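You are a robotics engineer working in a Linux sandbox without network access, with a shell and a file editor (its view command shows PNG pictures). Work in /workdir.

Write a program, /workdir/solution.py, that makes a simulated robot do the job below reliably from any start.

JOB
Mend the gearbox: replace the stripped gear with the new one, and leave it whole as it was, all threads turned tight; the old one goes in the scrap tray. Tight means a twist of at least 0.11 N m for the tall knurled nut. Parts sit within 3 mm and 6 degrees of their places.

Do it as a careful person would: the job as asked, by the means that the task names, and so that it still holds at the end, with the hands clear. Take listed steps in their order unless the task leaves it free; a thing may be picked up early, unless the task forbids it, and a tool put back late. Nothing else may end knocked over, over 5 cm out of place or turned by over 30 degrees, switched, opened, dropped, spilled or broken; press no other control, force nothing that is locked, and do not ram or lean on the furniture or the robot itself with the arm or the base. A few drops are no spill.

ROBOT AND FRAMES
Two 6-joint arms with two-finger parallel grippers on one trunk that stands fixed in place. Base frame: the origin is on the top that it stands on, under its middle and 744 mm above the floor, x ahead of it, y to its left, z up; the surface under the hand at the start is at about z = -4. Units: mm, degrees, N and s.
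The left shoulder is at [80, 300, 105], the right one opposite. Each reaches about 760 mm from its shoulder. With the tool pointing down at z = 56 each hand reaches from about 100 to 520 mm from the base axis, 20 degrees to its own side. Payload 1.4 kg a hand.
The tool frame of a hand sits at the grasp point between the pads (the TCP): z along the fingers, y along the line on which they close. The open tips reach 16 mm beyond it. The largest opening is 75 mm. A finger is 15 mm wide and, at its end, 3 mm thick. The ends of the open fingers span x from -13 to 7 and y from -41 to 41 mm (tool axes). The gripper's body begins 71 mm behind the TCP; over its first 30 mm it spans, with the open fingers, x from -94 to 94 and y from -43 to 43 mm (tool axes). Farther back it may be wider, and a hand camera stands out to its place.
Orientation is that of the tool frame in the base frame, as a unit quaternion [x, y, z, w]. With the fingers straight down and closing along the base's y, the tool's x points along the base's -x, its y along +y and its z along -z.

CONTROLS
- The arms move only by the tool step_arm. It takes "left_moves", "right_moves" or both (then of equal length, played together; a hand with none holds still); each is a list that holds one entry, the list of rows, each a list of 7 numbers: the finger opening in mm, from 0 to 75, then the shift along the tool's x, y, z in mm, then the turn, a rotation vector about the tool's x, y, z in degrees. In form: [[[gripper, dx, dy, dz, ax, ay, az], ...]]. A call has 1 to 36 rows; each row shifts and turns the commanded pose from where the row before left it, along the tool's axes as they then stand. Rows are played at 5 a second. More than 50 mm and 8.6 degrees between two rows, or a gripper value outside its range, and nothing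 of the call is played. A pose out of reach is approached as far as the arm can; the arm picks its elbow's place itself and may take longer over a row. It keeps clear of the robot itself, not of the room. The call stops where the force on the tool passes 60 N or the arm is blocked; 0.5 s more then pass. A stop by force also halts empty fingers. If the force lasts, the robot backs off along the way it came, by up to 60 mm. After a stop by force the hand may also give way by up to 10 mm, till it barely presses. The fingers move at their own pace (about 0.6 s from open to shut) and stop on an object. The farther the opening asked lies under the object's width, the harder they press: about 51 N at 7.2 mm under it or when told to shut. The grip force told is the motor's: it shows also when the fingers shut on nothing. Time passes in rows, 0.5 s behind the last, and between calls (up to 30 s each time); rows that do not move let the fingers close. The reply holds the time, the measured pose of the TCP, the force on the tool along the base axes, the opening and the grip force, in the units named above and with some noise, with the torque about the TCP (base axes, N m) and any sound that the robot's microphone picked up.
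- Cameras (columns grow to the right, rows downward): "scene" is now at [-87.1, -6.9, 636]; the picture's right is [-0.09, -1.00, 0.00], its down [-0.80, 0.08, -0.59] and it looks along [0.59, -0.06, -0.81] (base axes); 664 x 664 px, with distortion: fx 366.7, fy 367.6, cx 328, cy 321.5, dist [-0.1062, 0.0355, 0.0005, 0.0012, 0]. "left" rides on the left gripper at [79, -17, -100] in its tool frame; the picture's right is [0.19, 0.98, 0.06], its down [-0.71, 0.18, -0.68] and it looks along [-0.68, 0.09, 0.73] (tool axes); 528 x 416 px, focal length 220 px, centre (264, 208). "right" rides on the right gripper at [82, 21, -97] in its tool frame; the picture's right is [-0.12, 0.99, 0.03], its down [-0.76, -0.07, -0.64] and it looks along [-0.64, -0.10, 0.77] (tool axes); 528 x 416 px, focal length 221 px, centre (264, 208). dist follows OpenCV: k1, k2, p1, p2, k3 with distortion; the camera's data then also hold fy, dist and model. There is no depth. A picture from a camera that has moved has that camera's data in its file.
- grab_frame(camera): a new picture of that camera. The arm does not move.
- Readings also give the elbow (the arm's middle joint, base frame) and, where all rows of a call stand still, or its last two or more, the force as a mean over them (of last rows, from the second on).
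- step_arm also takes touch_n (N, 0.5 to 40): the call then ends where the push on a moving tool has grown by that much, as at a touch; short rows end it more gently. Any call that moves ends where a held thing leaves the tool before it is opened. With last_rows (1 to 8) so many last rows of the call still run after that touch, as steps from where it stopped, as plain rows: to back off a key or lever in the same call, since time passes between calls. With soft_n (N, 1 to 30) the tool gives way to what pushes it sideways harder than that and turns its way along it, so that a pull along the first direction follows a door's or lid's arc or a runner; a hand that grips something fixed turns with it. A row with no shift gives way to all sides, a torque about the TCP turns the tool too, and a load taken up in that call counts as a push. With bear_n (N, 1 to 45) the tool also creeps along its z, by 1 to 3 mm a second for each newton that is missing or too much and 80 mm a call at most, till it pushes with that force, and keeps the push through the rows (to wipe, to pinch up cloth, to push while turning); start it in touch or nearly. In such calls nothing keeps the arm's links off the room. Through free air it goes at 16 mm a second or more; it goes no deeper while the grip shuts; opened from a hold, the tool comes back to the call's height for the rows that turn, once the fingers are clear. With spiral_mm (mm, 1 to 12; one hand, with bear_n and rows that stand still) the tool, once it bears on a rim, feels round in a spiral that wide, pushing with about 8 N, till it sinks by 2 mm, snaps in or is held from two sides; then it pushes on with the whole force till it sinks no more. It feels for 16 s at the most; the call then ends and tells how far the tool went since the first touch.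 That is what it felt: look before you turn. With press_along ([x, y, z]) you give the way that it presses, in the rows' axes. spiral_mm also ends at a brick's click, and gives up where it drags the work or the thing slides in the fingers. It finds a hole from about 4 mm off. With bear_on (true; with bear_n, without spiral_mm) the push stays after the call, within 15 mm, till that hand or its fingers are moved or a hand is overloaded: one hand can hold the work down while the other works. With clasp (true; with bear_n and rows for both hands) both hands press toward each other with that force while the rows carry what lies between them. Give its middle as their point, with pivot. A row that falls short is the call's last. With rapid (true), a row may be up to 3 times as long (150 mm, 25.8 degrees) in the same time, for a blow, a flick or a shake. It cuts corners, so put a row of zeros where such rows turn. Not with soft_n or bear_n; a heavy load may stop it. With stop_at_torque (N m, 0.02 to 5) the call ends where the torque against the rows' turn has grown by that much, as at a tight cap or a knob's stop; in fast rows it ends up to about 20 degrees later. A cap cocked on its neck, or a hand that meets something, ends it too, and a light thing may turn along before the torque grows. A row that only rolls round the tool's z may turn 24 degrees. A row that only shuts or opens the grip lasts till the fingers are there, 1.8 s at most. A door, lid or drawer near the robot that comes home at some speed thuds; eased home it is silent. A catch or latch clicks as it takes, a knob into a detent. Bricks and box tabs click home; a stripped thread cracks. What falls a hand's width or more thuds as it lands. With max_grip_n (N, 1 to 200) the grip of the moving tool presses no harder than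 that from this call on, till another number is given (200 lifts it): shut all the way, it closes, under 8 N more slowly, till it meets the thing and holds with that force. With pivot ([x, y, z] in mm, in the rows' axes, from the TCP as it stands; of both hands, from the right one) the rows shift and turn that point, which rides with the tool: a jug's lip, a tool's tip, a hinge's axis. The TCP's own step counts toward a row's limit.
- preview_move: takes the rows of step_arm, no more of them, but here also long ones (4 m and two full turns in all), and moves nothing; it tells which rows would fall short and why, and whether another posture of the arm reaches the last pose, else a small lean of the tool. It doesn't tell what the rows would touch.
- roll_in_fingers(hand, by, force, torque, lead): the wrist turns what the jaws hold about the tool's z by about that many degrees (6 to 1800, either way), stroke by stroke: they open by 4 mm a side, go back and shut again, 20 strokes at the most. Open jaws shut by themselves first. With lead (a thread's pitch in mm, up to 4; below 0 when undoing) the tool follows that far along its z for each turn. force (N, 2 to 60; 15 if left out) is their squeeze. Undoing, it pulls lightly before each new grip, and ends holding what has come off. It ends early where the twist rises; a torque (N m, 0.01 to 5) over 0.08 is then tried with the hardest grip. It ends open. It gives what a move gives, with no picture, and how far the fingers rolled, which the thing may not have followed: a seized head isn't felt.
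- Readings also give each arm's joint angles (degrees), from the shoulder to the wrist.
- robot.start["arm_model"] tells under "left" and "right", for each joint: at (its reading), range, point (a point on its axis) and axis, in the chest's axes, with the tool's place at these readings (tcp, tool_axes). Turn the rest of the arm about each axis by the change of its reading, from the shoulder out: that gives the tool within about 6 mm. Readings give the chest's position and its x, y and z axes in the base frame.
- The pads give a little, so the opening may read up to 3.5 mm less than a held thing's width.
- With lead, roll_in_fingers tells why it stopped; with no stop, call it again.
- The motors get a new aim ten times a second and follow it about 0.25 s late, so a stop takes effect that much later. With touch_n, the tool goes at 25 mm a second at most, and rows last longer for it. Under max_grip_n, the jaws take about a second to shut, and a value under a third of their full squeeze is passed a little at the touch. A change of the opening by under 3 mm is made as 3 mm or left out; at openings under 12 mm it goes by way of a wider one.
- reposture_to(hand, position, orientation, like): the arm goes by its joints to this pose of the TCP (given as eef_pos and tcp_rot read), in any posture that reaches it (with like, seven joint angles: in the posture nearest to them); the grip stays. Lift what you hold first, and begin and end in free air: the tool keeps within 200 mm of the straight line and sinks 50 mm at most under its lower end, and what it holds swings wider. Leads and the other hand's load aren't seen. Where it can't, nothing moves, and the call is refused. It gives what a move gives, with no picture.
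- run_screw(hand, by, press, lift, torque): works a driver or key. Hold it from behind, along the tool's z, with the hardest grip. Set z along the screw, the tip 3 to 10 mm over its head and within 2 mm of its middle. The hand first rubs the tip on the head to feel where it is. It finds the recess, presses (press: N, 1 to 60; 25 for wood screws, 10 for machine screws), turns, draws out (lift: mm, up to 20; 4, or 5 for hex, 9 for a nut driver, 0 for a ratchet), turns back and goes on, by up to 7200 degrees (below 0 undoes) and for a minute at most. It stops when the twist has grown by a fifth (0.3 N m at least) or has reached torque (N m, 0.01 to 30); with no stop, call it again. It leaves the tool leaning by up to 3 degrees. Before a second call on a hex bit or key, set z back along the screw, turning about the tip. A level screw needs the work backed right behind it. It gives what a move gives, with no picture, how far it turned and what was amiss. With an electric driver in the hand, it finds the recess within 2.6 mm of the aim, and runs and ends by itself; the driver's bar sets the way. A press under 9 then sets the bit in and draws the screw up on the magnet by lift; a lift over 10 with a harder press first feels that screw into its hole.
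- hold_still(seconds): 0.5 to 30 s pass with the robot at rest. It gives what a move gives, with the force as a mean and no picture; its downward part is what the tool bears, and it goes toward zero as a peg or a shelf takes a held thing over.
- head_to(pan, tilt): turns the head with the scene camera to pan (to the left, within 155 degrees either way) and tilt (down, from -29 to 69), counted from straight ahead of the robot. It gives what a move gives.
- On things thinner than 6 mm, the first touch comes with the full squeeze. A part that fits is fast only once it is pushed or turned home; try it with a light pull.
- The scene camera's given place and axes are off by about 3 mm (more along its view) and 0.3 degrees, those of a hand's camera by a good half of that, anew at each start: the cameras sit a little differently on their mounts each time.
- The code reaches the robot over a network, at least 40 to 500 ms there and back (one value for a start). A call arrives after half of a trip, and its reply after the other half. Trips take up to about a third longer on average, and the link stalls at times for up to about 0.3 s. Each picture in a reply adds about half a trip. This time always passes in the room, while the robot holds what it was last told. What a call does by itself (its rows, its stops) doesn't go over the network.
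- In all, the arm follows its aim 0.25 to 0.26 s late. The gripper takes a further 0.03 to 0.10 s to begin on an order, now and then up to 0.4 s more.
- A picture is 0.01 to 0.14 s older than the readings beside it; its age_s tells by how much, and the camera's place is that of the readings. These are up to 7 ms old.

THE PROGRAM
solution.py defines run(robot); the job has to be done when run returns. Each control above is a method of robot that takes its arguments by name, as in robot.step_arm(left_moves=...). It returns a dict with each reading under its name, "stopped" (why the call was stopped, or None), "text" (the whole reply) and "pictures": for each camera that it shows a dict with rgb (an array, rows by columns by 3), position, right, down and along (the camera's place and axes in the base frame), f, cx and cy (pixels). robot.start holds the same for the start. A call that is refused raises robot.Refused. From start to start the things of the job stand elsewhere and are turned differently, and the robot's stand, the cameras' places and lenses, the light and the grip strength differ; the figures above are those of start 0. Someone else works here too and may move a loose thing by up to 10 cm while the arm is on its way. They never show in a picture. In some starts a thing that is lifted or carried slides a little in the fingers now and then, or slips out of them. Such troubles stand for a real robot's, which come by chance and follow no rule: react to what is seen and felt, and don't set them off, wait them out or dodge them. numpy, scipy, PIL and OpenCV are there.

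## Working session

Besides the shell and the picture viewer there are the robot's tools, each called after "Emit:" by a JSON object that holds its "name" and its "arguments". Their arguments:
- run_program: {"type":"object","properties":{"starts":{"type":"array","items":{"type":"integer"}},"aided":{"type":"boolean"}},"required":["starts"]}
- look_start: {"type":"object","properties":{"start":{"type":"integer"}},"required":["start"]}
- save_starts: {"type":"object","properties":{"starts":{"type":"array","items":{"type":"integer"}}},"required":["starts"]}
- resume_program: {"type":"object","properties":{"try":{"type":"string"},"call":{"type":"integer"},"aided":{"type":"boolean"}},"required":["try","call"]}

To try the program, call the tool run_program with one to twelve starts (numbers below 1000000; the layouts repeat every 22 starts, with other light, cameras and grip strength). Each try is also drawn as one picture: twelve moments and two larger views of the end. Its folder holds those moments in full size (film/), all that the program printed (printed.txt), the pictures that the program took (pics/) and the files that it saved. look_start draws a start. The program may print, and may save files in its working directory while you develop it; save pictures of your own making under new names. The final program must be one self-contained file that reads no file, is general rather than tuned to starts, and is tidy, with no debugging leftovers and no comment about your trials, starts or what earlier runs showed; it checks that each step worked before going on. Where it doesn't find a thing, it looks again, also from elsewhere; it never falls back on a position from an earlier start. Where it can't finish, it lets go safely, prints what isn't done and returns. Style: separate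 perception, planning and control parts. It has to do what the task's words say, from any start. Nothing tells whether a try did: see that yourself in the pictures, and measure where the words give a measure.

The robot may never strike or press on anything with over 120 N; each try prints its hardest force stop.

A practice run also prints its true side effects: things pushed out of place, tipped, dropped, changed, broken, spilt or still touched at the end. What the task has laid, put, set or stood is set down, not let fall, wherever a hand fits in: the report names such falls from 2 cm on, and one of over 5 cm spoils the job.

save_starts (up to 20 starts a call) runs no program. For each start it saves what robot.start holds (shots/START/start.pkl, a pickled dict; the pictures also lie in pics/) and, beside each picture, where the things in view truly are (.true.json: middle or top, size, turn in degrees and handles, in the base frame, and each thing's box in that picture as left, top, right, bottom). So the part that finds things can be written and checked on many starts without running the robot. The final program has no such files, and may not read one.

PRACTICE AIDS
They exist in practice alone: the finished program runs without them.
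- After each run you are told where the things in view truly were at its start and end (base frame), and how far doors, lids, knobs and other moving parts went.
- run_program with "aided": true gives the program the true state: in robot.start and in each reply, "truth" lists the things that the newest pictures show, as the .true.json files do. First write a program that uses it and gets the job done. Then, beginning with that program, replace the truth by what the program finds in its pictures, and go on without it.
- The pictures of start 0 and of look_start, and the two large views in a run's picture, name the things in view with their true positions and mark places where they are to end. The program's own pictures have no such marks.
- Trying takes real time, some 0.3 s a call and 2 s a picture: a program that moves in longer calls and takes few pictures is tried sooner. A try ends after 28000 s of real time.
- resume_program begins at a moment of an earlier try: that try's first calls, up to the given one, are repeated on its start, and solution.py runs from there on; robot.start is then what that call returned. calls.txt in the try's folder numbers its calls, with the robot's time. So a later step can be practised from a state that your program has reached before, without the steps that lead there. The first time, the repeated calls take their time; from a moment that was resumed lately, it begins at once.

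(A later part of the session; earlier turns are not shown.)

```bash
cd /workdir && cat src/80_skills.py src/90_job.py src/25_bench.py
```

```text
# =====================================================================================
# Control: handling the parts
# =====================================================================================

TIGHT = 0.11          # N m
TWIST_MARGIN = 0.06   # N m, for the noise of the reading
# Where to try a part that doesn't go on its pin, along the tool's x and y.
PECKS = [(0, 0), (0, 0), (2, 0), (-2, 0), (0, 2), (0, -2), (3.8, 0), (0, 0), (-3.8, 0),
         (2.4, 2), (-2.4, 2), (2.4, -2), (-2.4, -2)]


class Mechanic:
    """Takes, puts, fits and turns the parts, and checks each time that it worked."""

    def __init__(self, link, bench):
        self.bench = bench
        self.planner = Planner(bench, link.arms)
        self.scout = Scout(link, bench, self.planner)

    @property
    def arm(self):
        return self.scout.arm

    def _close_on(self, part, grip):
        self.arm.grip(0)
        if not -4.5 < self.arm.width - width_in(part, grip) < 3:
            self.arm.grip(opening_for(part, grip))
            part.lose()
            raise Trouble(f"the fingers didn't close on the {part.name}")

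    def take(self, part, target=None, rise=0.0):
        """Pick a part up, if possible with a grip that can bring it to the target."""
        if part.state == LOST:
            self.scout.find(part)
        plan = self.planner.grasp(part, target, self.arm, rise)
        if plan is None:
            part.lose()
            raise Trouble(f"no hand gets at the {part.name}")
        arm, grip = plan
        if not arm.calibrated:
            self.scout.use(arm)
            return self.take(part, target, rise)
        self.scout.use(arm)
        back = Pose(p=-Z * (22 if lean_of(grip) <= SQUARE else 32))
        self.scout.travel(part.pose @ grip @ back)
        if part.state == SEATED:
            self.scout.look()
        else:
            part.put(LOOSE, self.scout.confirm(part, doubt_of(3, 0.4, 0.2, 3)))
            if np.linalg.norm(arm.aim.change_to(part.pose @ grip @ back)) > 5:
                self.scout.use(arm)
                self.scout.travel(part.pose @ grip @ back)
        arm.grip(opening_for(part, grip))
        arm.settle(part.pose @ grip @ Pose(p=-13 * Z), within=1)
        arm.move(part.pose @ grip, step=3, free=False)
        if np.linalg.norm(arm.tool.p - arm.aim.p) > 4:
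            part.lose()
            raise Trouble(f"the fingers met something on their way to the {part.name}")
        arm.settle(part.pose @ grip, within=0.5, tries=4)
        self._close_on(part, grip)
        lift = part.pin + 12 if part.state == SEATED else 14
        along_pads = (arm.tool.inv(part.pose(grip.p))) * [1, 0, 1]
        part.put(HELD, arm.tool @ grip.inv.shifted(along_pads), arm)
        arm.move(arm.aim.shifted(Z * lift), step=3, free=False)
        return None

    def _let_go(self, part, state):
        arm = self.arm
        arm.relax()
        opening = opening_for(part, part.place.inv)
        part.put(state, part.pose)
        arm.grip(opening)
        arm.move((arm.aim @ Pose(p=-16 * Z)).shifted(8 * Z), step=4)

    def _stand(self, part, pose):
        """Lower a held part till the ground under this pose bears it, and let go."""
        tool = pose @ part.place.inv
        self.arm.move(tool.shifted(Z * 12))
        self.arm.settle(tool.shifted(Z * 12), within=1, tries=3)
        if not -12 < self.arm.lower(tool, lag=2.2) < 11:
            self.bench.floor_plan.shun(pose.p)
            raise Trouble(f"the {part.name} didn't meet the ground where it should")
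        stands = tilt_of(pose) < 1
        self._let_go(part, LOOSE if stands else LOST)
        if stands:
            part.put(LOOSE, upright(part.pose.p, heading(part.pose.R @ X)))
            part.put(LOOSE, self.scout.confirm(part, doubt_of(2, 0.4, 0.2, 2)))

    def park(self, part, next_arm=None):
        """Stand a part on the table, as near upright as the grip allows."""
        if part.state != HELD:
            self.take(part)
        pose = self.planner.parking(self.arm, part, part.place.inv, next_arm or self.arm)
        if pose is None:
            raise Trouble(f"there is no room on the table for the {part.name}")
        self.scout.travel((pose @ part.place.inv).shifted(Z * 16))
        self.scout.check_hold(part)
        self._stand(part, pose)

    def _fetch(self, part, target, rise):
        """Get a part into a hand that can have it at the target; returns the pose for it there."""
        for _ in range(6):
            if part.state != HELD:
                self.take(part, target(), rise)
            pose = self.planner.placing(self.arm, part, part.place.inv, target(), rise)
            if pose is not None:
                return pose
            self.park(part, min(self.planner.arms,
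                                key=lambda arm: level_distance(arm.chain.base, target().p)))
        raise Trouble(f"no grip on the {part.name} brings it to its place")

    def scrap(self, part):
        """Lay a part in the middle of the tray."""
        bench = self.bench
        pose = self._fetch(part, lambda: bench.tray.pose.shifted(Z * TRAY_FLOOR), 0)
        self.scout.travel((pose @ part.place.inv).shifted(Z * (TRAY_RIM + 15)))
        if not shows_tray(self.scout.check_hold(part), bench, [part.body(), bench.frame]):
            before = bench.tray.pose.p
            self.scout.find_tray()
            if level_distance(before, bench.tray.pose.p) > 6:
                raise Trouble("the scrap tray has been moved")
            self.scout.travel((pose @ part.place.inv).shifted(Z * (TRAY_RIM + 15)))
        self._stand(part, pose)
        if not bench.in_tray(part):
            raise Trouble(f"the {part.name} isn't in the tray")

    def fit(self, part):
        """Slip a part over its studs or its shaft."""
        if part.state == LOST:
            self.scout.find(part)
        if part.state == SEATED:
            return
        spin = part.seat.inv @ self._fetch(part, lambda: part.seat, part.pin + 4)
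        spin, arm = Pose(spin.R), self.arm
        clear, slide = part.pin + 4, 3.0
        self.scout.travel((part.seat @ spin @ part.place.inv).shifted(Z * (clear + 9)))
        for peck in PECKS:
            self.scout.check_hold(part, slide)
            tool = part.seat @ spin @ part.place.inv
            tool = tool.shifted(tool.R[:, :2] @ peck * [1, 1, 0])
            arm.settle(tool.shifted(Z * clear))
            height = arm.lower(tool, lag=3.5)
            if height < part.proud + 2.5:
                break
            arm.relax()
            arm.move(tool.shifted(Z * (height + part.pin - part.proud)), step=3, free=False)
            part.put(HELD, part.pose.shifted(Z * np.clip(part.pin - height, -8, 0)), arm)
            slide = 0.7 if height > part.pin - 2 else 4.0
        else:
            self.park(part)
            raise Trouble(f"the {part.name} doesn't go on")
        self._let_go(part, LOOSE)
        part.put(LOOSE, part.seat.shifted(Z * part.proud))
        pose = self.scout.confirm(part, doubt_of(0.7, 3, 1, 0.7))
        part.put(SEATED if part.is_on_its_pin(pose) else LOST, pose)
        if part.state != SEATED:
            raise Trouble(f"the {part.name} isn't down in its seat")

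    def _stand_over(self, nut, way):
        """Bring the open fingers over a nut; returns the grips of a stroke in that way."""
        self.scout.use(self.arm)
        stance = self.planner.stance(nut, self.arm)
        if stance is None:
            raise Trouble(f"no hand can turn the {nut.name}")
        self.scout.use(stance[0])
        stroke = stance[1][::way]
        nut.place = Pose(p=Z * np.clip(nut.place.p[2], 0, THREAD_LENGTH))
        self.scout.travel((nut.pose @ stroke[0]).shifted(Z * 22))
        self.scout.look()
        self.arm.grip(opening_for(nut, stroke[0]))
        self.arm.settle((nut.pose @ stroke[0]).shifted(Z * 13), within=1)
        return stroke

    def _take_hold(self, nut, stroke):
        self.arm.settle(nut.pose @ stroke[0], within=0.6, tries=5)
        self._close_on(nut, stroke[0])

    def _turn(self, nut, grips, way, push):
        """Turn a nut through these grips, following its thread."""
        poses = []
        for grip in grips:
            height = nut.place.p[2] + way * PITCH * ROLLS.step / 360
            nut.place = Pose(p=Z * np.clip(height, 0, THREAD_LENGTH))
            poses.append(nut.pose @ grip)
        self.arm.go_through(poses, push=push, free=False)

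    def _go_back(self, nut, stroke):
        self.arm.follow([self.arm.target], free=False)
        self.arm.grip(opening_for(nut, stroke[0]))
        self.arm.go_through([nut.pose @ grip for grip in stroke[-2::-1]])

    def unscrew(self, nut):
        """Turn a nut, pulling lightly, till it comes off its stud."""
        stroke = self._stand_over(nut, 1)
        arm = self.arm
        for _ in range(0, 12 * 360, (len(stroke) - 1) * ROLLS.step):
            self._take_hold(nut, stroke)
            self._turn(nut, stroke + stroke[-1:], 1, push=-7)
            if (arm.tool.p - arm.aim.p)[2] > 5:
                nut.put(HELD, arm.tool @ stroke[-1].inv, arm)
                arm.target = arm.joints
                arm.move((nut.seat @ stroke[-1]).shifted(Z * (nut.pin + 16)), step=4)
                return
            self._go_back(nut, stroke)
        raise Trouble(f"the {nut.name} doesn't come off")

    def tighten(self, nut):
        """Turn a nut down till it has taken clearly more twist than is asked, three times over."""
        stroke = self._stand_over(nut, -1)
        arm, drag, firm = self.arm, [0.05], []
        for _ in range(0, 12 * 360, (len(stroke) - 1) * ROLLS.step):
            self._take_hold(nut, stroke)
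            ahead = stroke[1:]
            while ahead and len(firm) < 3:
                self._turn(nut, ahead[:2], -1, push=4)
                ahead = ahead[2:]
                twist = arm.torque[2] - min(np.median(drag), 0.08)
                drag.append(arm.torque[2])
                if twist > TIGHT + TWIST_MARGIN:
                    firm.append(twist)
            if len(firm) == 3:
                break
            self._go_back(nut, stroke)
        arm.follow([arm.target], free=False)
        arm.grip(opening_for(nut, stroke[0]))
        arm.move(arm.aim.shifted(Z * 24), step=4)
        height = nut.seat.inv(self.scout.confirm(nut, doubt_of(0.5, 3, 0.5, 0.5)).p)[2]
        if len(firm) < 3 or height > THREAD_LENGTH - 1:
            raise Trouble(f"the {nut.name} isn't tight on the lid")
        print(f"The {nut.name} is tight, at {np.median(firm):.2f} N m.")

    def take_off(self, part):
        """Take a part off the gearbox, and stand it on the table."""
        if part.state == LOST:
            self.scout.find(part)
        if part.state == SEATED and isinstance(part, Nut):
            self.unscrew(part)
        for _ in range(6):
            if part.state == LOST:
                self.scout.find(part)
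            if (part.state == LOOSE and tilt_of(part.pose) < 6
                    and self.bench.frame.gap_to(part.body()) > 8):
                return
            self.park(part)
        raise Trouble(f"the {part.name} doesn't stay upright")

    def screw_on(self, nut):
        self.fit(nut)
        self.tighten(nut)

    def recover(self):
        """After trouble: see whether the load is still there, and back away from the work."""
        arm, load = self.arm, self.bench.load_of(self.arm)
        arm.relax()
        if load and arm.width < width_in(load, load.place.inv) - 6:
            load.lose()
        elif not load and arm.opening == 0:
            arm.grip(round(arm.width) + SPARE_OPENING)
        try:
            arm.move(arm.aim.shifted(Z * 25), free=False)
        except OutOfReach:
            arm.move(arm.aim.shifted(30 * unit(arm.rest.p - arm.aim.p)), free=False)
        if not self.bench.load_of(arm):
            arm.grip(max(arm.opening, 30))

    def leave(self):
        """Put down what is held, and take the hands clear."""
        load = self.bench.load_of(self.arm)
        if load:
            self.park(load)
        self.scout.withdraw()
# =====================================================================================
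# The job
# =====================================================================================


def attempt(mechanic, action, *arguments, tries=6):
    """Carry out a step, starting it anew after trouble; tells whether it worked."""
    for index in range(tries):
        try:
            if index:
                mechanic.recover()
            action(*arguments)
            return True
        except Trouble as trouble:
            print(f"Trouble: {trouble}.")
    return False


def run(robot):
    try:
        link = Link(robot)
        bench = survey(link)
    except Trouble as trouble:
        print(f"Nothing is done: {trouble}.")
        return
    mechanic = Mechanic(link, bench)
    steps = [("find", mechanic.scout.find, bench.new_gear),
             *(("take off", mechanic.take_off, part) for part in (*bench.nuts, bench.lid)),
             ("scrap", mechanic.scrap, bench.old_gear),
             ("fit", mechanic.fit, bench.new_gear),
             ("fit", mechanic.fit, bench.lid),
             *(("screw on", mechanic.screw_on, nut) for nut in bench.nuts[::-1])]
    while steps and attempt(mechanic, *steps[0][1:]):
        steps.pop(0)
    undone = [f"{verb} the {part.name}" for verb, _, part in steps]
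    if not attempt(mechanic, mechanic.leave):
        undone.append("take the hands clear")
    print(f"Not done: {', '.join(undone)}." if undone else "The gearbox is mended.")
# =====================================================================================
# What is known of the bench
# =====================================================================================

SEATED, HELD, LOOSE, LOST = "seated", "held", "loose", "lost"


class Part:
    """A part of the gearbox. Lengths are nominal; heights count from its underside."""

    shapes = None
    round = True     # looks the same however it is turned about its own axis
    rests = (0,)     # tilts at which it can lie: upright, the next best, and any others
    topples = 0      # from this tilt or less it falls back on its underside
    radius = 0
    middle = 0       # height of its bulk
    proud = 0        # how far above its seat it stays when it is only slipped on
    tolerance = 0.9  # pixels by which its edges may miss its shapes

    def __init__(self, bench, name, seat, pin):
        self.bench, self.name = bench, name
        self._seat, self._pin = np.array(seat, float), pin
        self.state, self.arm = SEATED, None
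        self.place = Pose()  # from its seat if seated, from the tool if held, else from the base

    @property
    def seat(self):
        return self.bench.gearbox @ Pose(p=self._seat * self.bench.scale)

    @property
    def pin(self):
        """How far it has to rise from its seat to clear its studs or its shaft."""
        return (self._pin - self._seat[2]) * self.bench.scale

    @property
    def anchor(self):
        if self.state == HELD:
            return self.arm.tool
        return self.seat if self.state == SEATED else Pose()

    @property
    def pose(self):
        return self.anchor @ self.place

    def put(self, state, pose, arm=None):
        self.state, self.arm = state, arm
        self.place = self.anchor.inv @ pose

    def lose(self):
        self.put(LOST, self.pose)

    def body(self, pose=None):
        return Body(self.shapes, pose or self.pose, self.bench.scale)

    def centre(self, pose=None):
        return (pose or self.pose)(Z * self.middle * self.bench.scale)

    def resting(self, attitude, spot):
        """Its pose with the bulk over that spot and its lowest point on the spot's level."""
        pose = Pose(attitude)
        lowest = self.body(pose).hull[:, 2].min()
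        return pose.shifted(spot - np.r_[self.centre(pose)[:2], lowest])

    def is_on_its_pin(self, pose):
        offset = self.seat.inv @ pose
        return (np.hypot(*offset.p[:2]) < 3.5 and -4 < offset.p[2] < self.proud + 3.5
                and tilt_of(offset) < 10)

    def handle(self, approach):
        """The point to take it by and its width there, for fingers that point this way."""
        raise NotImplementedError

    def has_colour(self, rgb):
        return True


class Nut(Part):
    shapes, rests, topples = NUT, (0, 90, 180), 20
    radius, middle, proud = NUT_RADIUS, NUT_HEIGHT / 2, THREAD_LENGTH

    def handle(self, approach):
        return Z * (self.middle - approach[2] * (self.middle - PAD)), 2 * NUT_RADIUS


class Lid(Part):
    shapes, round, rests, topples = LID, False, (0, 180, 157), 68
    radius, middle = 60, LID_ROOF / 2

    def handle(self, approach):
        if approach[2] < -0.5:
            return Z * (LID_TOP - PAD), 12
        return np.array([-np.copysign(53, approach[0]), 0, EAR / 2]), 18

    def has_colour(self, rgb):
        return 0.6 * rgb.max() < rgb.min() < 130


class Gear(Part):
    shapes, rests, topples, tolerance = GEAR, (0, 123, 180), 55, 1.4
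    radius, middle = GEAR_RADIUS, DISC / 2

    def handle(self, approach):
        if approach[2] < -0.6:
            return Z * (DISC + GEAR_HEIGHT) / 2, 2 * HUB_RADIUS
        return Z * self.middle, 2 * GEAR_RADIUS - 1


class NewGear(Gear):
    def has_colour(self, rgb):
        return rgb.min() > 0.7 * rgb.max()


class StrippedGear(Gear):
    def has_colour(self, rgb):
        return rgb[2] < 0.8 * rgb[0]


class Bench:
    """The gearbox, its parts and the tray. The gearbox anchors the frame that all poses are in."""

    def __init__(self, gearbox, scale):
        self.gearbox, self.scale = gearbox, scale
        self.table = gearbox.p[2]
        self.stand = Body(STAND)
        self.tray = self.floor_plan = None
        self.nuts = [Nut(self, name, (x, 0, RIM + EAR), STUD_TOP)
                     for name, x in (("outer nut", STUD_X), ("inner nut", -STUD_X))]
        self.lid = Lid(self, "lid", (0, 0, RIM), STUD_TOP)
        self.old_gear = StrippedGear(self, "stripped gear", SHAFT_FOOT, SHAFT_TOP)
        self.new_gear = NewGear(self, "new gear", SHAFT_FOOT, SHAFT_TOP)
        self.new_gear.lose()
        self.parts = [*self.nuts, self.lid, self.old_gear, self.new_gear]

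    @property
    def frame(self):
        return Body(FRAME, self.gearbox, self.scale)

    def things(self, without=None):
        """Bodies of all that is known to stand on the table, the gearbox's frame first."""
        parts = [part.body() for part in self.parts
                 if part.state in (SEATED, LOOSE) and part is not without]
        return [self.frame, *parts] + ([self.tray] if self.tray else [])

    def load_of(self, arm):
        return next((part for part in self.parts if part.arm is arm), None)

    def in_tray(self, part):
        below = np.r_[part.centre()[:2], self.table + TRAY_FLOOR / 2]
        return (part.state == LOOSE and self.tray.distance(below) < 0
                and part.body().hull[:, 2].min() < self.table + TRAY_RIM / 2)
```

```bash
cd /workdir && cat src/20_models.py src/40_survey.py src/45_parts.py src/55_tracking.py
```

```text
# =====================================================================================
# Shapes of the things, in mm at their nominal size
# =====================================================================================
# Gearbox frame: origin on the table midway between the studs, x away from the motor, z up.
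# A part's frame has its origin in the middle of its underside.

BOARD_TOP, RIM = 18.5, 69.0
STUD_X, STUD_TOP, THREAD_LENGTH, PITCH = 48.0, 83.4, 4.3, 0.8
SHAFT_FOOT, SHAFT_TOP = np.array([-11.0, -3.0, 58.2]), 75.8
MOTOR_AXIS = (0, 20.6, 60.1)
EAR, LID_ROOF, LID_TOP = 3.2, 17.4, 28.4
NUT_RADIUS, NUT_HEIGHT = 7.9, 27.2
GEAR_RADIUS, DISC, HUB_RADIUS, GEAR_HEIGHT = 18.3, 8.3, 7.8, 24.0
TRAY_FLOOR, TRAY_RIM = 4.0, 25.0

FRAME = [
    Block((-180.6, 65.15), (-40.1, 70), (1.2, BOARD_TOP), spacing=4),
    *(ring((x, y, BOARD_TOP + 0.5), 3.15, 10) for x in (-171.4, 55.9) for y in (-30.9, 60.7)),
    Round(MOTOR_AXIS, [(-170, 42.2), (-110, 42.2)], 0, [(-154, 42.5), (-133.9, 42.5)], 3),
    Round(MOTOR_AXIS, [(-180, 30), (-170, 41.2), (-110, 41.2), (-90, 25)], 0, sharp=False),
    Block((-215, -37), (14, 27), (54, 66), sharp=False),
    Block((-95, 25), (-10, 27), (BOARD_TOP, 45), sharp=False),
    Block((-36.9, 36.9), (-29.9, 29.9), (41.35, RIM), solid=False), rectangle(34.15, 27.15, RIM),
    Block((-36.7, 36.7), (-29.7, 29.7), (41.5, 58), sharp=False),
    *(Block((s * 34.5, s * 36.7), (-29.7, 29.7), (58, RIM - 0.2), sharp=False) for s in (-1, 1)),
    *(Block((-36.7, 36.7), (s * 27.5, s * 29.7), (58, RIM - 0.2), sharp=False) for s in (-1, 1)),
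    *(Block((s * 36, s * 56.6), (-8.6, 8.6), (56.6, RIM - 0.1)) for s in (-1, 1)),
    *(Round((s * STUD_X, 0, 0), [(RIM, 2.47), (STUD_TOP, 2.47)]) for s in (-1, 1)),
    Round(SHAFT_FOOT * [1, 1, 0], [(59.3, 2.46), (SHAFT_TOP, 2.46)])]
LID = [
    Block((-37, 37), (-29.95, 29.95), (0, LID_ROOF)),
    Block((-59.2, 59.2), (-8.85, 8.85), (0, EAR)),
    Block((-15.5, 15.5), (-5.05, 5.05), (LID_ROOF, LID_TOP)),
    *(ring((s * STUD_X, 0, EAR), 3.4, 10) for s in (-1, 1))]
NUT = [Round((0, 0, 0), [(0, NUT_RADIUS), (NUT_HEIGHT, NUT_RADIUS)], spacing=1.2)]
GEAR = [
    Round((0, 0, 0), [(0, GEAR_RADIUS), (DISC, GEAR_RADIUS)], spacing=2.5),
    Round((0, 0, 0), [(DISC, HUB_RADIUS), (GEAR_HEIGHT, HUB_RADIUS)], spacing=1.5),
    *(ring((0, 0, z), 2.8) for z in (0, GEAR_HEIGHT))]


def tray_shapes(length, width):
    a, b = length / 2, width / 2
    return [Block((-a, a), (-b, b), (0, TRAY_FLOOR)),
            *(Block((s * (a - 6), s * a), (-b, b), (0, TRAY_RIM)) for s in (-1, 1)),
            *(Block((-a, a), (s * (b - 6), s * b), (0, TRAY_RIM)) for s in (-1, 1))]


# The robot's mast, and the plates and turrets of its arms, in the base frame.
STAND = [
    Round((10, 0, 0), [(-10, 57), (70, 45)]),
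    Block((-30, 42), (-34, 34), (70, 560), ((-190, -135), (-25, 25))),
    *(Block((14, 104), (s * 186, s * 412), (-10, 4)) for s in (-1, 1)),
    *(Round((65, s * 300, 0), [(0, 55), (150, 60)]) for s in (-1, 1))]

# The hand, in the tool's frame.
TIP, PAD = 15.0, 4.0  # the fingertips along z, and how far behind them a part is held
PALM = [Block((-94, 35), (-48, 48), (-130, -66), sharp=False),
        Block((-94, 0), (-85, 85), (-90, -64), sharp=False)]
CAMERA_AND_WRIST = [Block((35, 102), (-45, 45), (-130, -76)),
                    Block((-112, -5), (-36, 36), (-290, -130))]


@lru_cache(maxsize=64)
def fingers(opening):
    shapes = []
    for side in (-1, 1):
        def ys(inner, outer):
            return side * (opening / 2 + inner), side * (opening / 2 + outer)
        shapes += [
            Block((-33.3, 5.8), ys(0.8, 8.45), (-18, 14), ((-6.2, 5.45), ys(0.05, 2.85)),
                  spacing=1.5),
            Block((-60, 14), ys(0, 30), (-66, -17), ((-33, 8), ys(0.3, 9)), sharp=False)]
    return shapes
# =====================================================================================
# Perception: the bench as the head's camera sees it
# =====================================================================================

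ROUGH_TABLE, ROUGH_SCALE = -5.0, 0.96  # first guesses, which the hands' cameras correct
WORK_X, WORK_Y = (-150, 680), (-560, 560)


def table_grid(step, height, xs=WORK_X, ys=WORK_Y):
    x, y = np.mgrid[xs[0]:xs[1]:step, ys[0]:ys[1]:step]
    return np.dstack([x, y, np.full(x.shape, height)])


def bare_table(picture):
    """The wide smooth patches of the colour that most of the top before the robot has."""
    logs = np.log(cv2.GaussianBlur(picture.rgb.astype(np.float32), (0, 0), 1.2) + 3)
    chroma = logs[..., :2] - logs[..., 2:]
    pixels = picture.project(table_grid(6, ROUGH_TABLE, (-20, 380), (-230, 230)))
    samples = picture.sample(pixels[picture.shows(pixels)], chroma)
    usual = np.median(samples, 0)
    for _ in range(4):
        away = np.linalg.norm(samples - usual, axis=1)
        usual = samples[away <= np.median(away)].mean(0)
    smooth = np.hypot(*np.gradient(logs, axis=(0, 1))).max(2) < 0.035
    patches = ndimage.label(ndimage.binary_opening(
        smooth & (np.linalg.norm(chroma - usual, axis=2) < 0.25), np.ones((5, 5))))[0]
    wide = (patches > 0) & (np.bincount(patches.ravel())[patches] > 2500)
    return np.uint8(ndimage.binary_dilation(wide, iterations=2))


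def find_gearbox(picture):
    """The pose and the scale of the closed gearbox, or None."""
    def whole(pose):
        seats = [(LID, (0, 0, RIM))] + [(NUT, (x, 0, RIM + EAR)) for x in (-STUD_X, STUD_X)]
        return [Body(FRAME, pose, ROUGH_SCALE)] + [
            Body(shapes, pose @ Pose(p=np.multiply(seat, ROUGH_SCALE)), ROUGH_SCALE)
            for shapes, seat in seats]

    pivot = np.array([-58, 15, BOARD_TOP]) * ROUGH_SCALE
    places = table_grid(7, ROUGH_TABLE + pivot[2], (60, 540), (-400, 400))
    pixels = picture.project(places)
    covered = picture.shows(pixels) & (picture.sample(pixels, bare_table(picture)) == 0)
    places = places[ndimage.uniform_filter(np.float32(covered), 11) > 0.45]
    attitudes = [turn(Z * yaw) for yaw in range(0, 360, 6)]
    best = 0.55, None
    for guess in scan(picture, whole(Pose())[0], attitudes, pivot, lambda _: places, 3, 12):
        centre = guess(pivot)
        spread = np.diag([6, 6, 0, 0.2, 0.2, 4])
        spread[:3, 2] = 0.04 * (centre - picture.pose.p)
        motion, outline, _ = locate(
            picture, lambda moved: Outline(picture, whole(moved @ guess)), centre, spread)
        if outline.agreement() > best[0]:
            best = outline.agreement(), about(centre, motion) @ guess
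    if best[1] is None:
        return None
    eye, pose = picture.pose.p, best[1]
    stretch = (eye[2] - ROUGH_TABLE) / (eye[2] - pose.p[2])
    return upright(eye + (pose.p - eye) * stretch, heading(pose.R @ X)), ROUGH_SCALE * stretch


def find_tray(picture, table):
    """The red tray as a body, or None."""
    places = table_grid(2, table + 0.6 * TRAY_RIM)
    pixels = picture.project(places)
    rgb = picture.sample(pixels, cv2.GaussianBlur(picture.rgb.astype(np.float32), (0, 0), 0.7))
    red = picture.shows(pixels) & (rgb[..., 0] > np.maximum(1.75 * rgb[..., 1], rgb[..., 2]) + 8)
    red = cv2.morphologyEx(np.uint8(red), cv2.MORPH_OPEN, np.ones((3, 3)))
    for contour in cv2.findContours(red, cv2.RETR_EXTERNAL, cv2.CHAIN_APPROX_NONE)[0]:
        rim = places[contour[:, 0, 1], contour[:, 0, 0], :2].astype(np.float32)
        centre, size, yaw = cv2.minAreaRect(rim)
        if 75 < min(size) < 125 and 105 < max(size) < 165:
            return Body(tray_shapes(*size), upright((*centre, table), yaw))
    return None


class FloorPlan:
    """Where the table is seen to be bare, and where things stand that aren't accounted for."""

    STEP = 3

    def __init__(self, picture, table, known):
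        self.places = table_grid(self.STEP, table)
        pixels = picture.project(self.places)
        shown = picture.shows(pixels)
        bare = shown & (picture.sample(pixels, bare_table(picture)) > 0)
        odd = shown & ~bare
        for body in known:
            odd[odd] = ~body.hides(picture.pose.p, self.places[odd], 6)
        self._patches = ndimage.label(ndimage.binary_opening(odd, np.ones((4, 4))))[0]
        self._areas = np.bincount(self._patches.ravel()) * self.STEP ** 2
        self._colours = picture.sample(pixels, picture.rgb)
        strange = (self._patches > 0) & (self._areas[self._patches] > 5000)
        self._bare_round = ndimage.distance_transform_edt(bare) * self.STEP
        self._from_strange = self.STEP * (ndimage.distance_transform_edt(~strange)
                                          - ndimage.distance_transform_edt(strange))

    def _read(self, table, points):
        cells = (np.asarray(points)[..., :2] - [WORK_X[0], WORK_Y[0]]) / self.STEP
        cells = np.clip(np.round(cells), 0, np.subtract(table.shape, 1)).astype(int)
        return table[cells[..., 0], cells[..., 1]]

    def bare_round(self, points):
        """Radius of the bare patch under each point."""
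        return self._read(self._bare_round, points)

    def shun(self, point):
        """Take it that the table isn't bare at a point after all."""
        self._bare_round = np.minimum(self._bare_round, level_distance(self.places, point) - 30)

    def from_strange(self, points):
        """Level distance from each point to the nearest large odd patch; below zero within one."""
        return self._read(self._from_strange, points)

    def specks(self, part):
        """Middles of the odd patches that may be this part, the likeliest first."""
        footprint = np.prod(np.ptp(part.body(Pose()).hull[:, :2], axis=0) + 6)
        found = []
        for label in np.flatnonzero((self._areas > footprint / 6) & (self._areas < footprint * 5)):
            patch = self._patches == label
            border = ndimage.binary_dilation(patch, iterations=3) & ~patch
            merit = (part.has_colour(np.median(self._colours[patch], 0))
                     + 2 * np.mean(self._bare_round[border] > 0)
                     - abs(np.log(self._areas[label] / footprint)))
            found.append((merit, self.places[patch].mean(0)))
        return [middle for _, middle in sorted(found, key=lambda entry: -entry[0])]
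# =====================================================================================
# Perception: the parts
# =====================================================================================


def doubt_of(level_mm, height_mm, tilt_degrees, yaw_degrees):
    return np.diag([level_mm, level_mm, height_mm, tilt_degrees, tilt_degrees, yaw_degrees]) ** 2.0


VIEW_DOUBT = doubt_of(0.6, 0.6, 0.4, 0.4)  # between the pictures of one hand


class Sighting:
    """A part's pose as one picture shows it, from a guess with some doubt about its bulk."""

    def __init__(self, picture, part, guess, doubt, tries=450):
        screens = part.bench.things(part) + picture.hands

        def outline_at(moved):
            return Outline(picture, [part.body(moved @ guess)], screens, 0.6)

        pivot = part.centre(guess)
        spread = np.linalg.cholesky(doubt + 1e-6 * np.eye(6))
        motion, self.outline, covariance = locate(picture, outline_at, pivot, spread, tries)
        self.pose = about(pivot, motion) @ guess
        self.doubt = covariance
        self.shown = len(self.outline) >= 30
        self.agreement = self.outline.agreement(part.tolerance) * min(1, len(self.outline) / 40)
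        self.good = self.shown and self.agreement > 0.55 and self._coloured(picture, part, screens)

    def _coloured(self, picture, part, screens):
        centre = part.centre(self.pose)
        points = centre + 0.65 * (part.body(self.pose).hull - centre)
        points = points[picture.shows(picture.project(points))]
        for body in screens:
            points = points[~body.hides(picture.pose.p, points, 0.6)]
        colours = picture.sample(picture.project(points), picture.rgb)
        return len(points) < 8 or part.has_colour(np.median(colours, 0).astype(float))


def triangulate(pictures, part, pose, doubt):
    """A part's pose from several pictures, and how well they all bear it out, from 0 to 1."""
    for picture in pictures:
        seen = Sighting(picture, part, pose, doubt)
        if seen.good:
            pose, doubt = seen.pose, seen.doubt + np.minimum(VIEW_DOUBT, np.abs(doubt))
    checks = [Sighting(picture, part, pose, VIEW_DOUBT, tries=0) for picture in pictures]
    if sum(seen.good for seen in checks) < 2:
        return pose, 0.0
    return pose, float(np.mean([seen.agreement for seen in checks if seen.shown]))


def resting_attitudes(part):
    def yaws(tilt):
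        if part.round and tilt % 180 == 0:
            return [0]
        return range(0, 180, 10) if tilt % 90 == 0 else range(0, 360, 20)
    return [turn(Z * yaw) @ turn(X * tilt) for tilt in part.rests for yaw in yaws(tilt)]


def guess_poses(picture, part, around, radius):
    """Poses at which a part may lie near a point, as far as the edges of one picture tell."""
    bench, eye = part.bench, picture.pose.p
    pixels = np.mgrid[6:picture.size[0] - 6:3, 6:picture.size[1] - 6:3].reshape(2, -1).T
    ground = picture.on_level(pixels, bench.table)
    share = np.min([body.entry(eye, ground) for body in bench.things(part)], 0)
    ground = eye + (ground - eye) * share[:, None]
    ground = ground[(level_distance(ground, around) < radius)
                    & (bench.floor_plan.from_strange(ground) > -25)]
    for body in picture.hands:
        ground = ground[~body.hides(eye, ground, 2)]
    pivot, body = part.centre(Pose()), part.body(Pose())

    def places_for(attitude):
        rise = -((body.hull - pivot) @ attitude[2]).min()
        return ground + (eye - ground) * rise / (eye[2] - ground[:, 2:])

    return scan(picture, body, resting_attitudes(part), pivot, places_for, 2, 9)


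def spot_part(pictures, part, around, radius):
    """The pose of a part near a point, where several pictures agree on one; else None."""
    bench, found = part.bench, [(0.6, None)]
    others = bench.things(part)
    if level_distance(part.seat.p, around) < radius:
        pose, merit = triangulate(pictures, part, part.seat, doubt_of(1, 4, 2, 1))
        found.append((merit + 0.1, pose))
    for index, picture in enumerate(pictures):
        for guess in guess_poses(picture, part, around, radius):
            apart = min(body.gap_to(part.body(guess), 5) for body in others) > 4
            doubt = doubt_of(3, 2, 2, 8) if apart else doubt_of(4, 6, 10, 8)
            if Sighting(picture, part, guess, doubt).good:
                pose, merit = triangulate(pictures[index:] + pictures[:index], part, guess, doubt)
                if min(body.distance(part.centre(pose)) for body in others[1:] + [bench.stand]) > 0:
                    found.append((merit - 0.08 * (not apart), pose))
    return max(found, key=lambda entry: entry[0])[1]


def signs_of_bore(picture, nut, pose):
    """Above zero if a picture speaks for a nut's bore being at its underside, else below.

    The bore shows as a spot, dark or glinting, in the middle of an end; the top is plain."""
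    pose = Sighting(picture, nut, pose, VIEW_DOUBT, tries=0).pose
    eye = pose.inv(picture.pose.p) / nut.bench.scale
    end, sign = (Z * NUT_HEIGHT, -1) if eye[2] > nut.middle else (Z * 0, 1)
    near, across = level(heading(eye)), level(heading(eye) + 90)
    points = pose(nut.bench.scale * np.array(
        [[end + a * near + b * across for b in (-4.2, 0, 4.2)] for a in (-1.5, -0.5, 0.5, 1.5)]))
    facing, pixels = -sign * unit(eye - end)[2], picture.project(points)
    if facing < 0.27 or not picture.shows(pixels).all() or any(
            body.hides(picture.pose.p, points[0]).any()
            for body in nut.bench.things(nut) + picture.hands):
        return 0.0
    spot = np.abs(np.log(picture.sample(pixels).mean(2)) @ [-1, 2, -1]).max()
    return sign * facing * (min(spot, 0.3) - 0.15)


def shows_tray(picture, bench, screens):
    """Whether the tray's floor is red all over, as far as it shows where it is thought to be."""
    corners = bench.tray.shapes[0].hull[:8]
    spread = np.mgrid[-1:1:9j, -1:1:9j].reshape(2, -1).T * (corners[:, :2].max(0) - 22)
    points = bench.tray.pose(np.c_[spread, np.full(len(spread), TRAY_FLOOR + 2)])
    points = points[picture.shows(picture.project(points))]
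    for body in screens + picture.hands:
        points = points[~body.hides(picture.pose.p, points, 3)]
    colours = picture.sample(picture.project(points), picture.rgb).astype(float)
    return len(points) > 10 and np.mean(colours[:, 0] > 1.3 * colours[:, 1]) > 0.9
# =====================================================================================
# Perception: what a hand's camera tells of the hand
# =====================================================================================


def calibrate_mount(picture, estimate, opening):
    """Correct the camera's place on the hand by the fingers, which have to be wide open."""
    picture.pose = mount = estimate.mount()
    body, pivot = Body(fingers(opening) + PALM), np.zeros(3)
    motion, outline, doubt = locate(picture, lambda moved: Outline(picture, [body.at(moved)]),
                                    pivot, np.diag([2, 2, 2, 0.05, 0.05, 0.05]), 600, slack=2)
    if outline.agreement() > 0.4:
        seen = mount.inv @ about(pivot, motion)
        estimate.observe(lambda state: Pose().change_to(estimate.mount(state) @ seen),
                         doubt + doubt_of(0.2, 0.2, 9, 9))


def track_gearbox(picture, estimate, joints, bench):
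    """Correct the hand's pose, and the gearbox's size, by where the picture shows the gearbox."""
    tool, mount, origin = estimate.true_tool(joints), estimate.mount(), bench.gearbox.p
    picture.pose = tool @ mount
    marks = [bench.frame] + ([bench.lid.body()] if bench.lid.state == SEATED else [])
    screens = picture.hands + [part.body() for part in bench.parts if part.state != LOST
                               and (part is not bench.lid or part.state != SEATED)]

    def apparent_tool(state):
        camera = estimate.true_tool(joints, state) @ estimate.mount(state)
        size = 1 + state[estimate.SIZE] / 100
        return Pose(camera.R, origin + (camera.p - origin) / size) @ mount.inv

    def outline_at(moved):
        return Outline(picture, [body.at(moved @ body.pose) for body in marks], screens)

    if len(outline_at(Pose())) < 100:
        return False
    doubt = estimate.doubt(lambda state: tool.change_to(apparent_tool(state)))
    spread = np.linalg.cholesky(doubt + doubt_of(1, 1, 0.3, 0.3))
    motion, outline, doubt = locate(picture, outline_at, tool.p, spread, 1500, slack=4)
    if outline.agreement() < 0.5:
        return False
    seen = about(tool.p, motion).inv @ tool
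    estimate.observe(lambda state: seen.change_to(apparent_tool(state)),
                     2 * doubt + doubt_of(0.12, 0.12, 0.06, 0.06))
    bench.scale *= 1 + estimate.state[estimate.SIZE] / 100
    estimate.state[estimate.SIZE] = 0
    return True
```

```bash
cd /workdir && cat dev/debug.py dev/faults.py dev/lib.py dev/t10.py dev/ed.py dev/lf.py
```

```text
# ---------------- debugging layer ----------------
import pickle,time,builtins,traceback
_f=open('log.txt','w');_t0=time.time()
np.set_printoptions(precision=1,suppress=True,linewidth=200)
class D: n=0;truth=None;views=[];bench=None;clock=0;tag='';depth=0;G=None;F=None;link=None;hist=[]
def log(*a): builtins.print('%4d %4.0fs'%(D.n,D.clock),' '*D.depth,*a,file=_f,flush=True)
def print(*a): builtins.print(*a);log('!!',*a)
_call=Link.call
def call(self,name,**k):
    if D.link is None:
        D.link=self;t=self.robot.start.get('truth')
        if t:
            g=lambda n:[x for x in t if x['name']==n]
            l=g('gearbox lid')[0];c=np.mean([x['centre'] for x in [l]+g('tall knurled nut')],0);c[2]=g('scrap tray')[0]['foot_top_z'][0]
            D.G=upright(c,l['yaw']);log('true scale',l['size'][0]/118)
    r=_call(self,name,**k);D.n+=1;D.clock=r.get('clock',D.clock)
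    if r.get('truth'):D.truth=r['truth']
    D.hist.append((D.n,D.tag,[(a.joints,a.target,a.width,a.torque) for a in self.arms]))
    if name=='step_arm':
        for l in r['text'].splitlines():
            if not l.startswith(('left_','right_','clock','chest','head','left joints','right joints')):log('  >',l[:200])
    return r
Link.call=call
def tell(part):
    b=part.bench;h={Nut:NUT_HEIGHT/2,Lid:LID_TOP/2}.get(type(part),GEAR_HEIGHT/2)
    c=b.gearbox.inv(part.pose(Z*h*b.scale));s=f'{part.name} {part.state} {c} tilt {tilt_of(part.pose):.0f}'
    if D.G is not None:
        key={'outer nut':'nut','inner nut':'nut'}.get(part.name,part.name)
        T=[x for x in D.truth or [] if key in x['name'] and 'centre' in x]
        if T:
            x=min(T,key=lambda x:np.linalg.norm(D.G.inv(x['centre'])-c));s+=f" | true-est {D.G.inv(x['centre'])-c} tilt {x.get('tilt')}"
    return s
def wrap_(cls,name,after=None):
    f=getattr(cls,name)
    def g(self,*a,**k):
        parts=[x for x in a if isinstance(x,Part)];t=time.process_time()
        if not after: log(name,*[p.name for p in parts])
        old=D.tag;D.tag=name+' '+' '.join(p.name for p in parts);D.depth+=1
        try: r=f(self,*a,**k)
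        finally: D.depth-=1;D.tag=old
        if after: log(name,after(self,r,*a),'cpu %.1f'%(time.process_time()-t) if time.process_time()-t>1 else '')
        return r
    setattr(cls,name,g)
for n in('take_off','scrap','fit','tighten','park','recover'):wrap_(Mechanic,n)
for n in('take','_stand','unscrew','_let_go'):wrap_(Mechanic,n,lambda s,r,p,*a:tell(p)+f' w {s.arm.width}')
for n in('find','_measure','check_hold'):wrap_(Scout,n,lambda s,r,p,*a:tell(p)+(f' place {p.place.p}' if p.state==HELD else ''))
wrap_(Scout,'confirm',lambda s,r,p,*a:f'{p.name} moved {p.pose.change_to(r)}')
wrap_(Scout,'look_round',lambda s,r,p,*a:f'{p} {len(r)}')
wrap_(Arm,'lower',lambda s,r,*a:'%.1f'%r)
wrap_(Planner,'grasp',lambda s,r,p,*a:r and f'{r[0].side} lean {lean_of(r[1]):.0f} world {lean_of(p.pose@r[1]):.0f} roll {roll_of(r[0],p.pose@r[1]):.0f} at {p.pose.p}')
wrap_(Planner,'parking',lambda s,r,arm,p,g,*a:r and f'{r.p} tilt {tilt_of(r):.0f} roll {roll_of(arm,r@g):.0f}')
wrap_(Planner,'stance',lambda s,r,*a:r and f'{r[0].side} {len(r[1])} lean {lean_of(r[1][0]):.0f}')
_look=Scout.look
def look(self):
    a=self.arm;q0=a.joints;st0=a.estimate.state.copy();f0=a.fixes;pic=_look(self);T0=a.estimate.true_tool(a.joints,st0);drift=a.chain.forward(q0)[0].change_to(a.chain.forward(a.joints)[0])[:3];b=D.bench=self.bench;P=lambda p:(p.R,p.p)
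    log('look',len(D.views),a.side,'fix' if a.fixes>f0 else 'NOFIX',T0.change_to(a.tool),'s %.3f'%b.scale,'drift',drift)
    pic.index=len(D.views)
    D.views.append(dict(rgb=cv2.imencode('.png',pic.rgb)[1],f=pic.focal[0],cam=P(pic.pose),hands=[(P(h.tool),h.width) for h in self.link.arms],side=a.side,G=P(b.gearbox),s=b.scale,n=D.n,truth=D.truth,tag=D.tag,
       parts=[(p.state,P(p.pose)) for p in b.parts],tray=(P(b.tray.pose),b.tray.shapes[0].hull[:8].max(0)[:2]*2),sight=[],q=a.joints,state=a.estimate.state.copy(),fix=a.fixes>f0,hist=len(D.hist),mount=P(a.estimate.given_mount)))
    return pic
Scout.look=look
_si=Sighting.__init__
def si(self,picture,part,guess,doubt,tries=450):
    _si(self,picture,part,guess,doubt,tries)
    if not D.tag.startswith(('find','_measure')):
        log('  sight',part.name,len(self.outline),'%.2f'%self.agreement,self.good,guess.change_to(self.pose))
        D.views[picture.index]['sight'].append((part.name,(guess.R,guess.p),doubt,(self.pose.R,self.pose.p)))
Sighting.__init__=si
_run=run
def run(robot):
    try:_run(robot)
    except Exception: log(traceback.format_exc());raise
    finally:
        log('real %.0f cpu %.0f'%(time.time()-_t0,time.process_time()));pickle.dump(D.views,open('views.pkl','wb'));pickle.dump(D.hist,open('hist.pkl','wb'))


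# ---------------- fault injection ----------------
import os;SEED=0
_follow=Arm.follow
class FI: rng=None;plan=None;seen=[]
def follow(self,path,**k):
    b=D.bench;load=b and b.load_of(self)
    if load and len(path)>4 and D.tag.split()[0] in('park','fit','scrap') and k=={}:
        if FI.rng is None:
            FI.rng=np.random.default_rng(int(abs(SEED+self.link.robot.start["left_ft_force"][0]*1000+self.link.robot.start['left_eef_pos'][0]*10)))
            FI.plan=set(FI.rng.choice(8,2,replace=False));log('FAULT plan',FI.plan,os.getcwd())
        key=(load.name,b.old_gear.state==SEATED or load is b.old_gear)
        if key not in FI.seen:
            FI.seen.append(key)
            if len(FI.seen)-1 in FI.plan:
                n=1+int(FI.rng.uniform()**1.5*(len(path)-1))
                _follow(self,path[:n],free=False);log('FAULT drop',tell(load),n,len(path))
                self.grip(round(self.width)+12);self.grip(0);self.start_afresh()
                self.link.call('grab_frame',camera='scene');log('FAULT now',tell(load))
                raise Trouble('the held thing left the tool')
    return _follow(self,path,**k)
Arm.follow=follow
import glob,pickle,sys,json,os
for f in sorted(glob.glob('/workdir/src/[0-8]*.py')): exec(compile(open(f).read(),f,'exec'))
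sys.path.insert(0,'/workdir/dev')
from grid import grid
np.set_printoptions(precision=2,suppress=True,linewidth=200)
def draw(pic,outs,sc=2,box=None,gamma=.8,txt=None):
    x0,y0,x1,y1=box or (0,0,*pic.size)
    x0=max(0,int(x0));y0=max(0,int(y0));x1=int(x1);y1=int(y1)
    im=cv2.resize(pic.rgb[y0:y1,x0:x1,::-1],None,fx=sc,fy=sc,interpolation=cv2.INTER_CUBIC)
    im=(255*(im/255.)**gamma).astype(np.uint8)
    for o in outs:
        m=np.abs(o.misfit(o.pixels))
        for p,w,e in zip(o.pixels,o.weight,m):
            c=(0,255,0) if w>0 and e<.8 else (0,0,255)
            q=((p-[x0,y0]+.5)*sc-.5)
            cv2.circle(im,(int(q[0]*16),int(q[1]*16)),12 if sc>1 else 4,c,-1,cv2.LINE_AA,4)
    if txt: cv2.putText(im,txt,(3,14),0,.45,(0,255,255),1)
    return im
def mkpic(rgb,f,R,p):
    return Picture(dict(rgb=rgb,f=f,cx=264,cy=208,right=R[:,0],down=R[:,1],along=R[:,2],position=p))
def views(run):
    return pickle.load(open(glob.glob(f'/workdir/runs/{run}/views.pkl')[0],'rb'))
_fp={}
def scene(v,run=None):
    pic=mkpic(cv2.imdecode(v['rgb'],1),v['f'],*v['cam'])
    pic.hands=[Body(fingers(w)+PALM,Pose(*p)) for p,w in v['hands']]
    b=Bench(Pose(*v['G']),v['s']);b.tray=Body(tray_shapes(*v['tray'][1]),Pose(*v['tray'][0]))
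    class A: tool=Pose(*v['hands'][v['side']=='right'][0])
    for p,(st,po) in zip(b.parts,v['parts']): p.put(st,Pose(*po),A if st==HELD else None)
    if run:
        if run not in _fp:
            j=json.load(open(f'/workdir/runs/{run}/pics/000_scene.json'));j['rgb']=cv2.imread(f'/workdir/runs/{run}/pics/000_scene.png')[...,::-1]
            b0=Bench(b.gearbox,b.scale);b0.tray=b.tray
            _fp[run]=FloorPlan(Picture(j),b.table,b0.things()+[b.stand])
        b.floor_plan=_fp[run]
    return pic,b
def part_of(b,name): return [p for p in b.parts if p.name==name][0]
def arms_for(run,i):
    V=views(run);st=int(run.split('start')[1]);s=pickle.load(open(f'/workdir/shots/{st if st<40 else st%22}/start.pkl','rb'))
    arms=[Arm(None,side,s) for side in('left','right')]
    for a in arms:
        for v in V[:i+1]:
            if v['side']==a.side: a.estimate.state=v['state'].copy();a.estimate.given_mount=Pose(*v['mount']);a.joints=a.target=v['q'];a.calibrated=True
        if V[i]['side']!=a.side: a.joints=a.target=a._rest
    return arms
Arm.admits=lambda s,t:True
from lib import *
def show(pl,a,goal):
    for h in (0,60,120):
        q0=eased_joints(a,a.aim.shifted(Z*h));q1=eased_joints(a,goal.shifted(Z*h))
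        print(h,a.aim.p,goal.p,round(roll_of(a,a.aim)),round(roll_of(a,goal)),round(a.chain.room(q0)),round(a.chain.room(q1)),[round(min(pl._clearances(a,q,a.opening,None))) for q in np.linspace(q0,q1,10)] if q1 is not None else None)
    print(pl.route(a,goal) is not None)
for run,i,pt,h in(('019_start8',4,[172,-117,5],85),('019_start37',60,[111,-83,10],85)):
    V=views(run);_,B=scene(V[i],run);arms=arms_for(run,i);pl=Planner(B,arms);a=arms[0]
    for g in pl.lookouts(a,np.array(pt,float),h,3):
        if pl.route(a,g) is None: show(pl,a,g)
run='019_start11';V=views(run);_,B=scene(V[55],run);arms=arms_for(run,55);pl=Planner(B,arms);a=arms[0];P=B.old_gear
tg=B.tray.pose.shifted(Z*4);_,g=pl.grasp(P,tg,a);show(pl,a,pl.placing(a,P,g,tg)@g);print(_.side,stretch(a,tg.p),stretch(arms[1],P.pose.p))
def ed(name,*pairs):
    import glob
    p=glob.glob(f'/workdir/src/{name}*')[0] if '/' not in name else name;s=open(p).read()
    for a,b in zip(pairs[::2],pairs[1::2]):
        if isinstance(a,tuple):
            i=s.index(a[0]);j=s.index(a[1],i+1) if a[1] else len(s);s=s[:i]+b+s[j:]
        else:
            assert s.count(a)==1,(s.count(a),a);s=s.replace(a,b)
    open(p,'w').write(s)
from lib import *
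for run in sys.argv[1:]:
  for d in sorted(glob.glob('/workdir/runs/'+run)):
    last={}
    for i,v in enumerate(views(d.split('/')[-1])):
        for t in v['truth'] or []:
            if 'leaflet' in t['name'] or t['name']=='scrap tray':
                c=np.array(t['centre']);l=last.get(t['name'])
                if l is not None and np.linalg.norm(c-l[0])>1.5: print(d[14:],t['name'],l[1],'->',v['n'],i,c-l[0],v['tag'])
                last[t['name']]=c,v['n']
```

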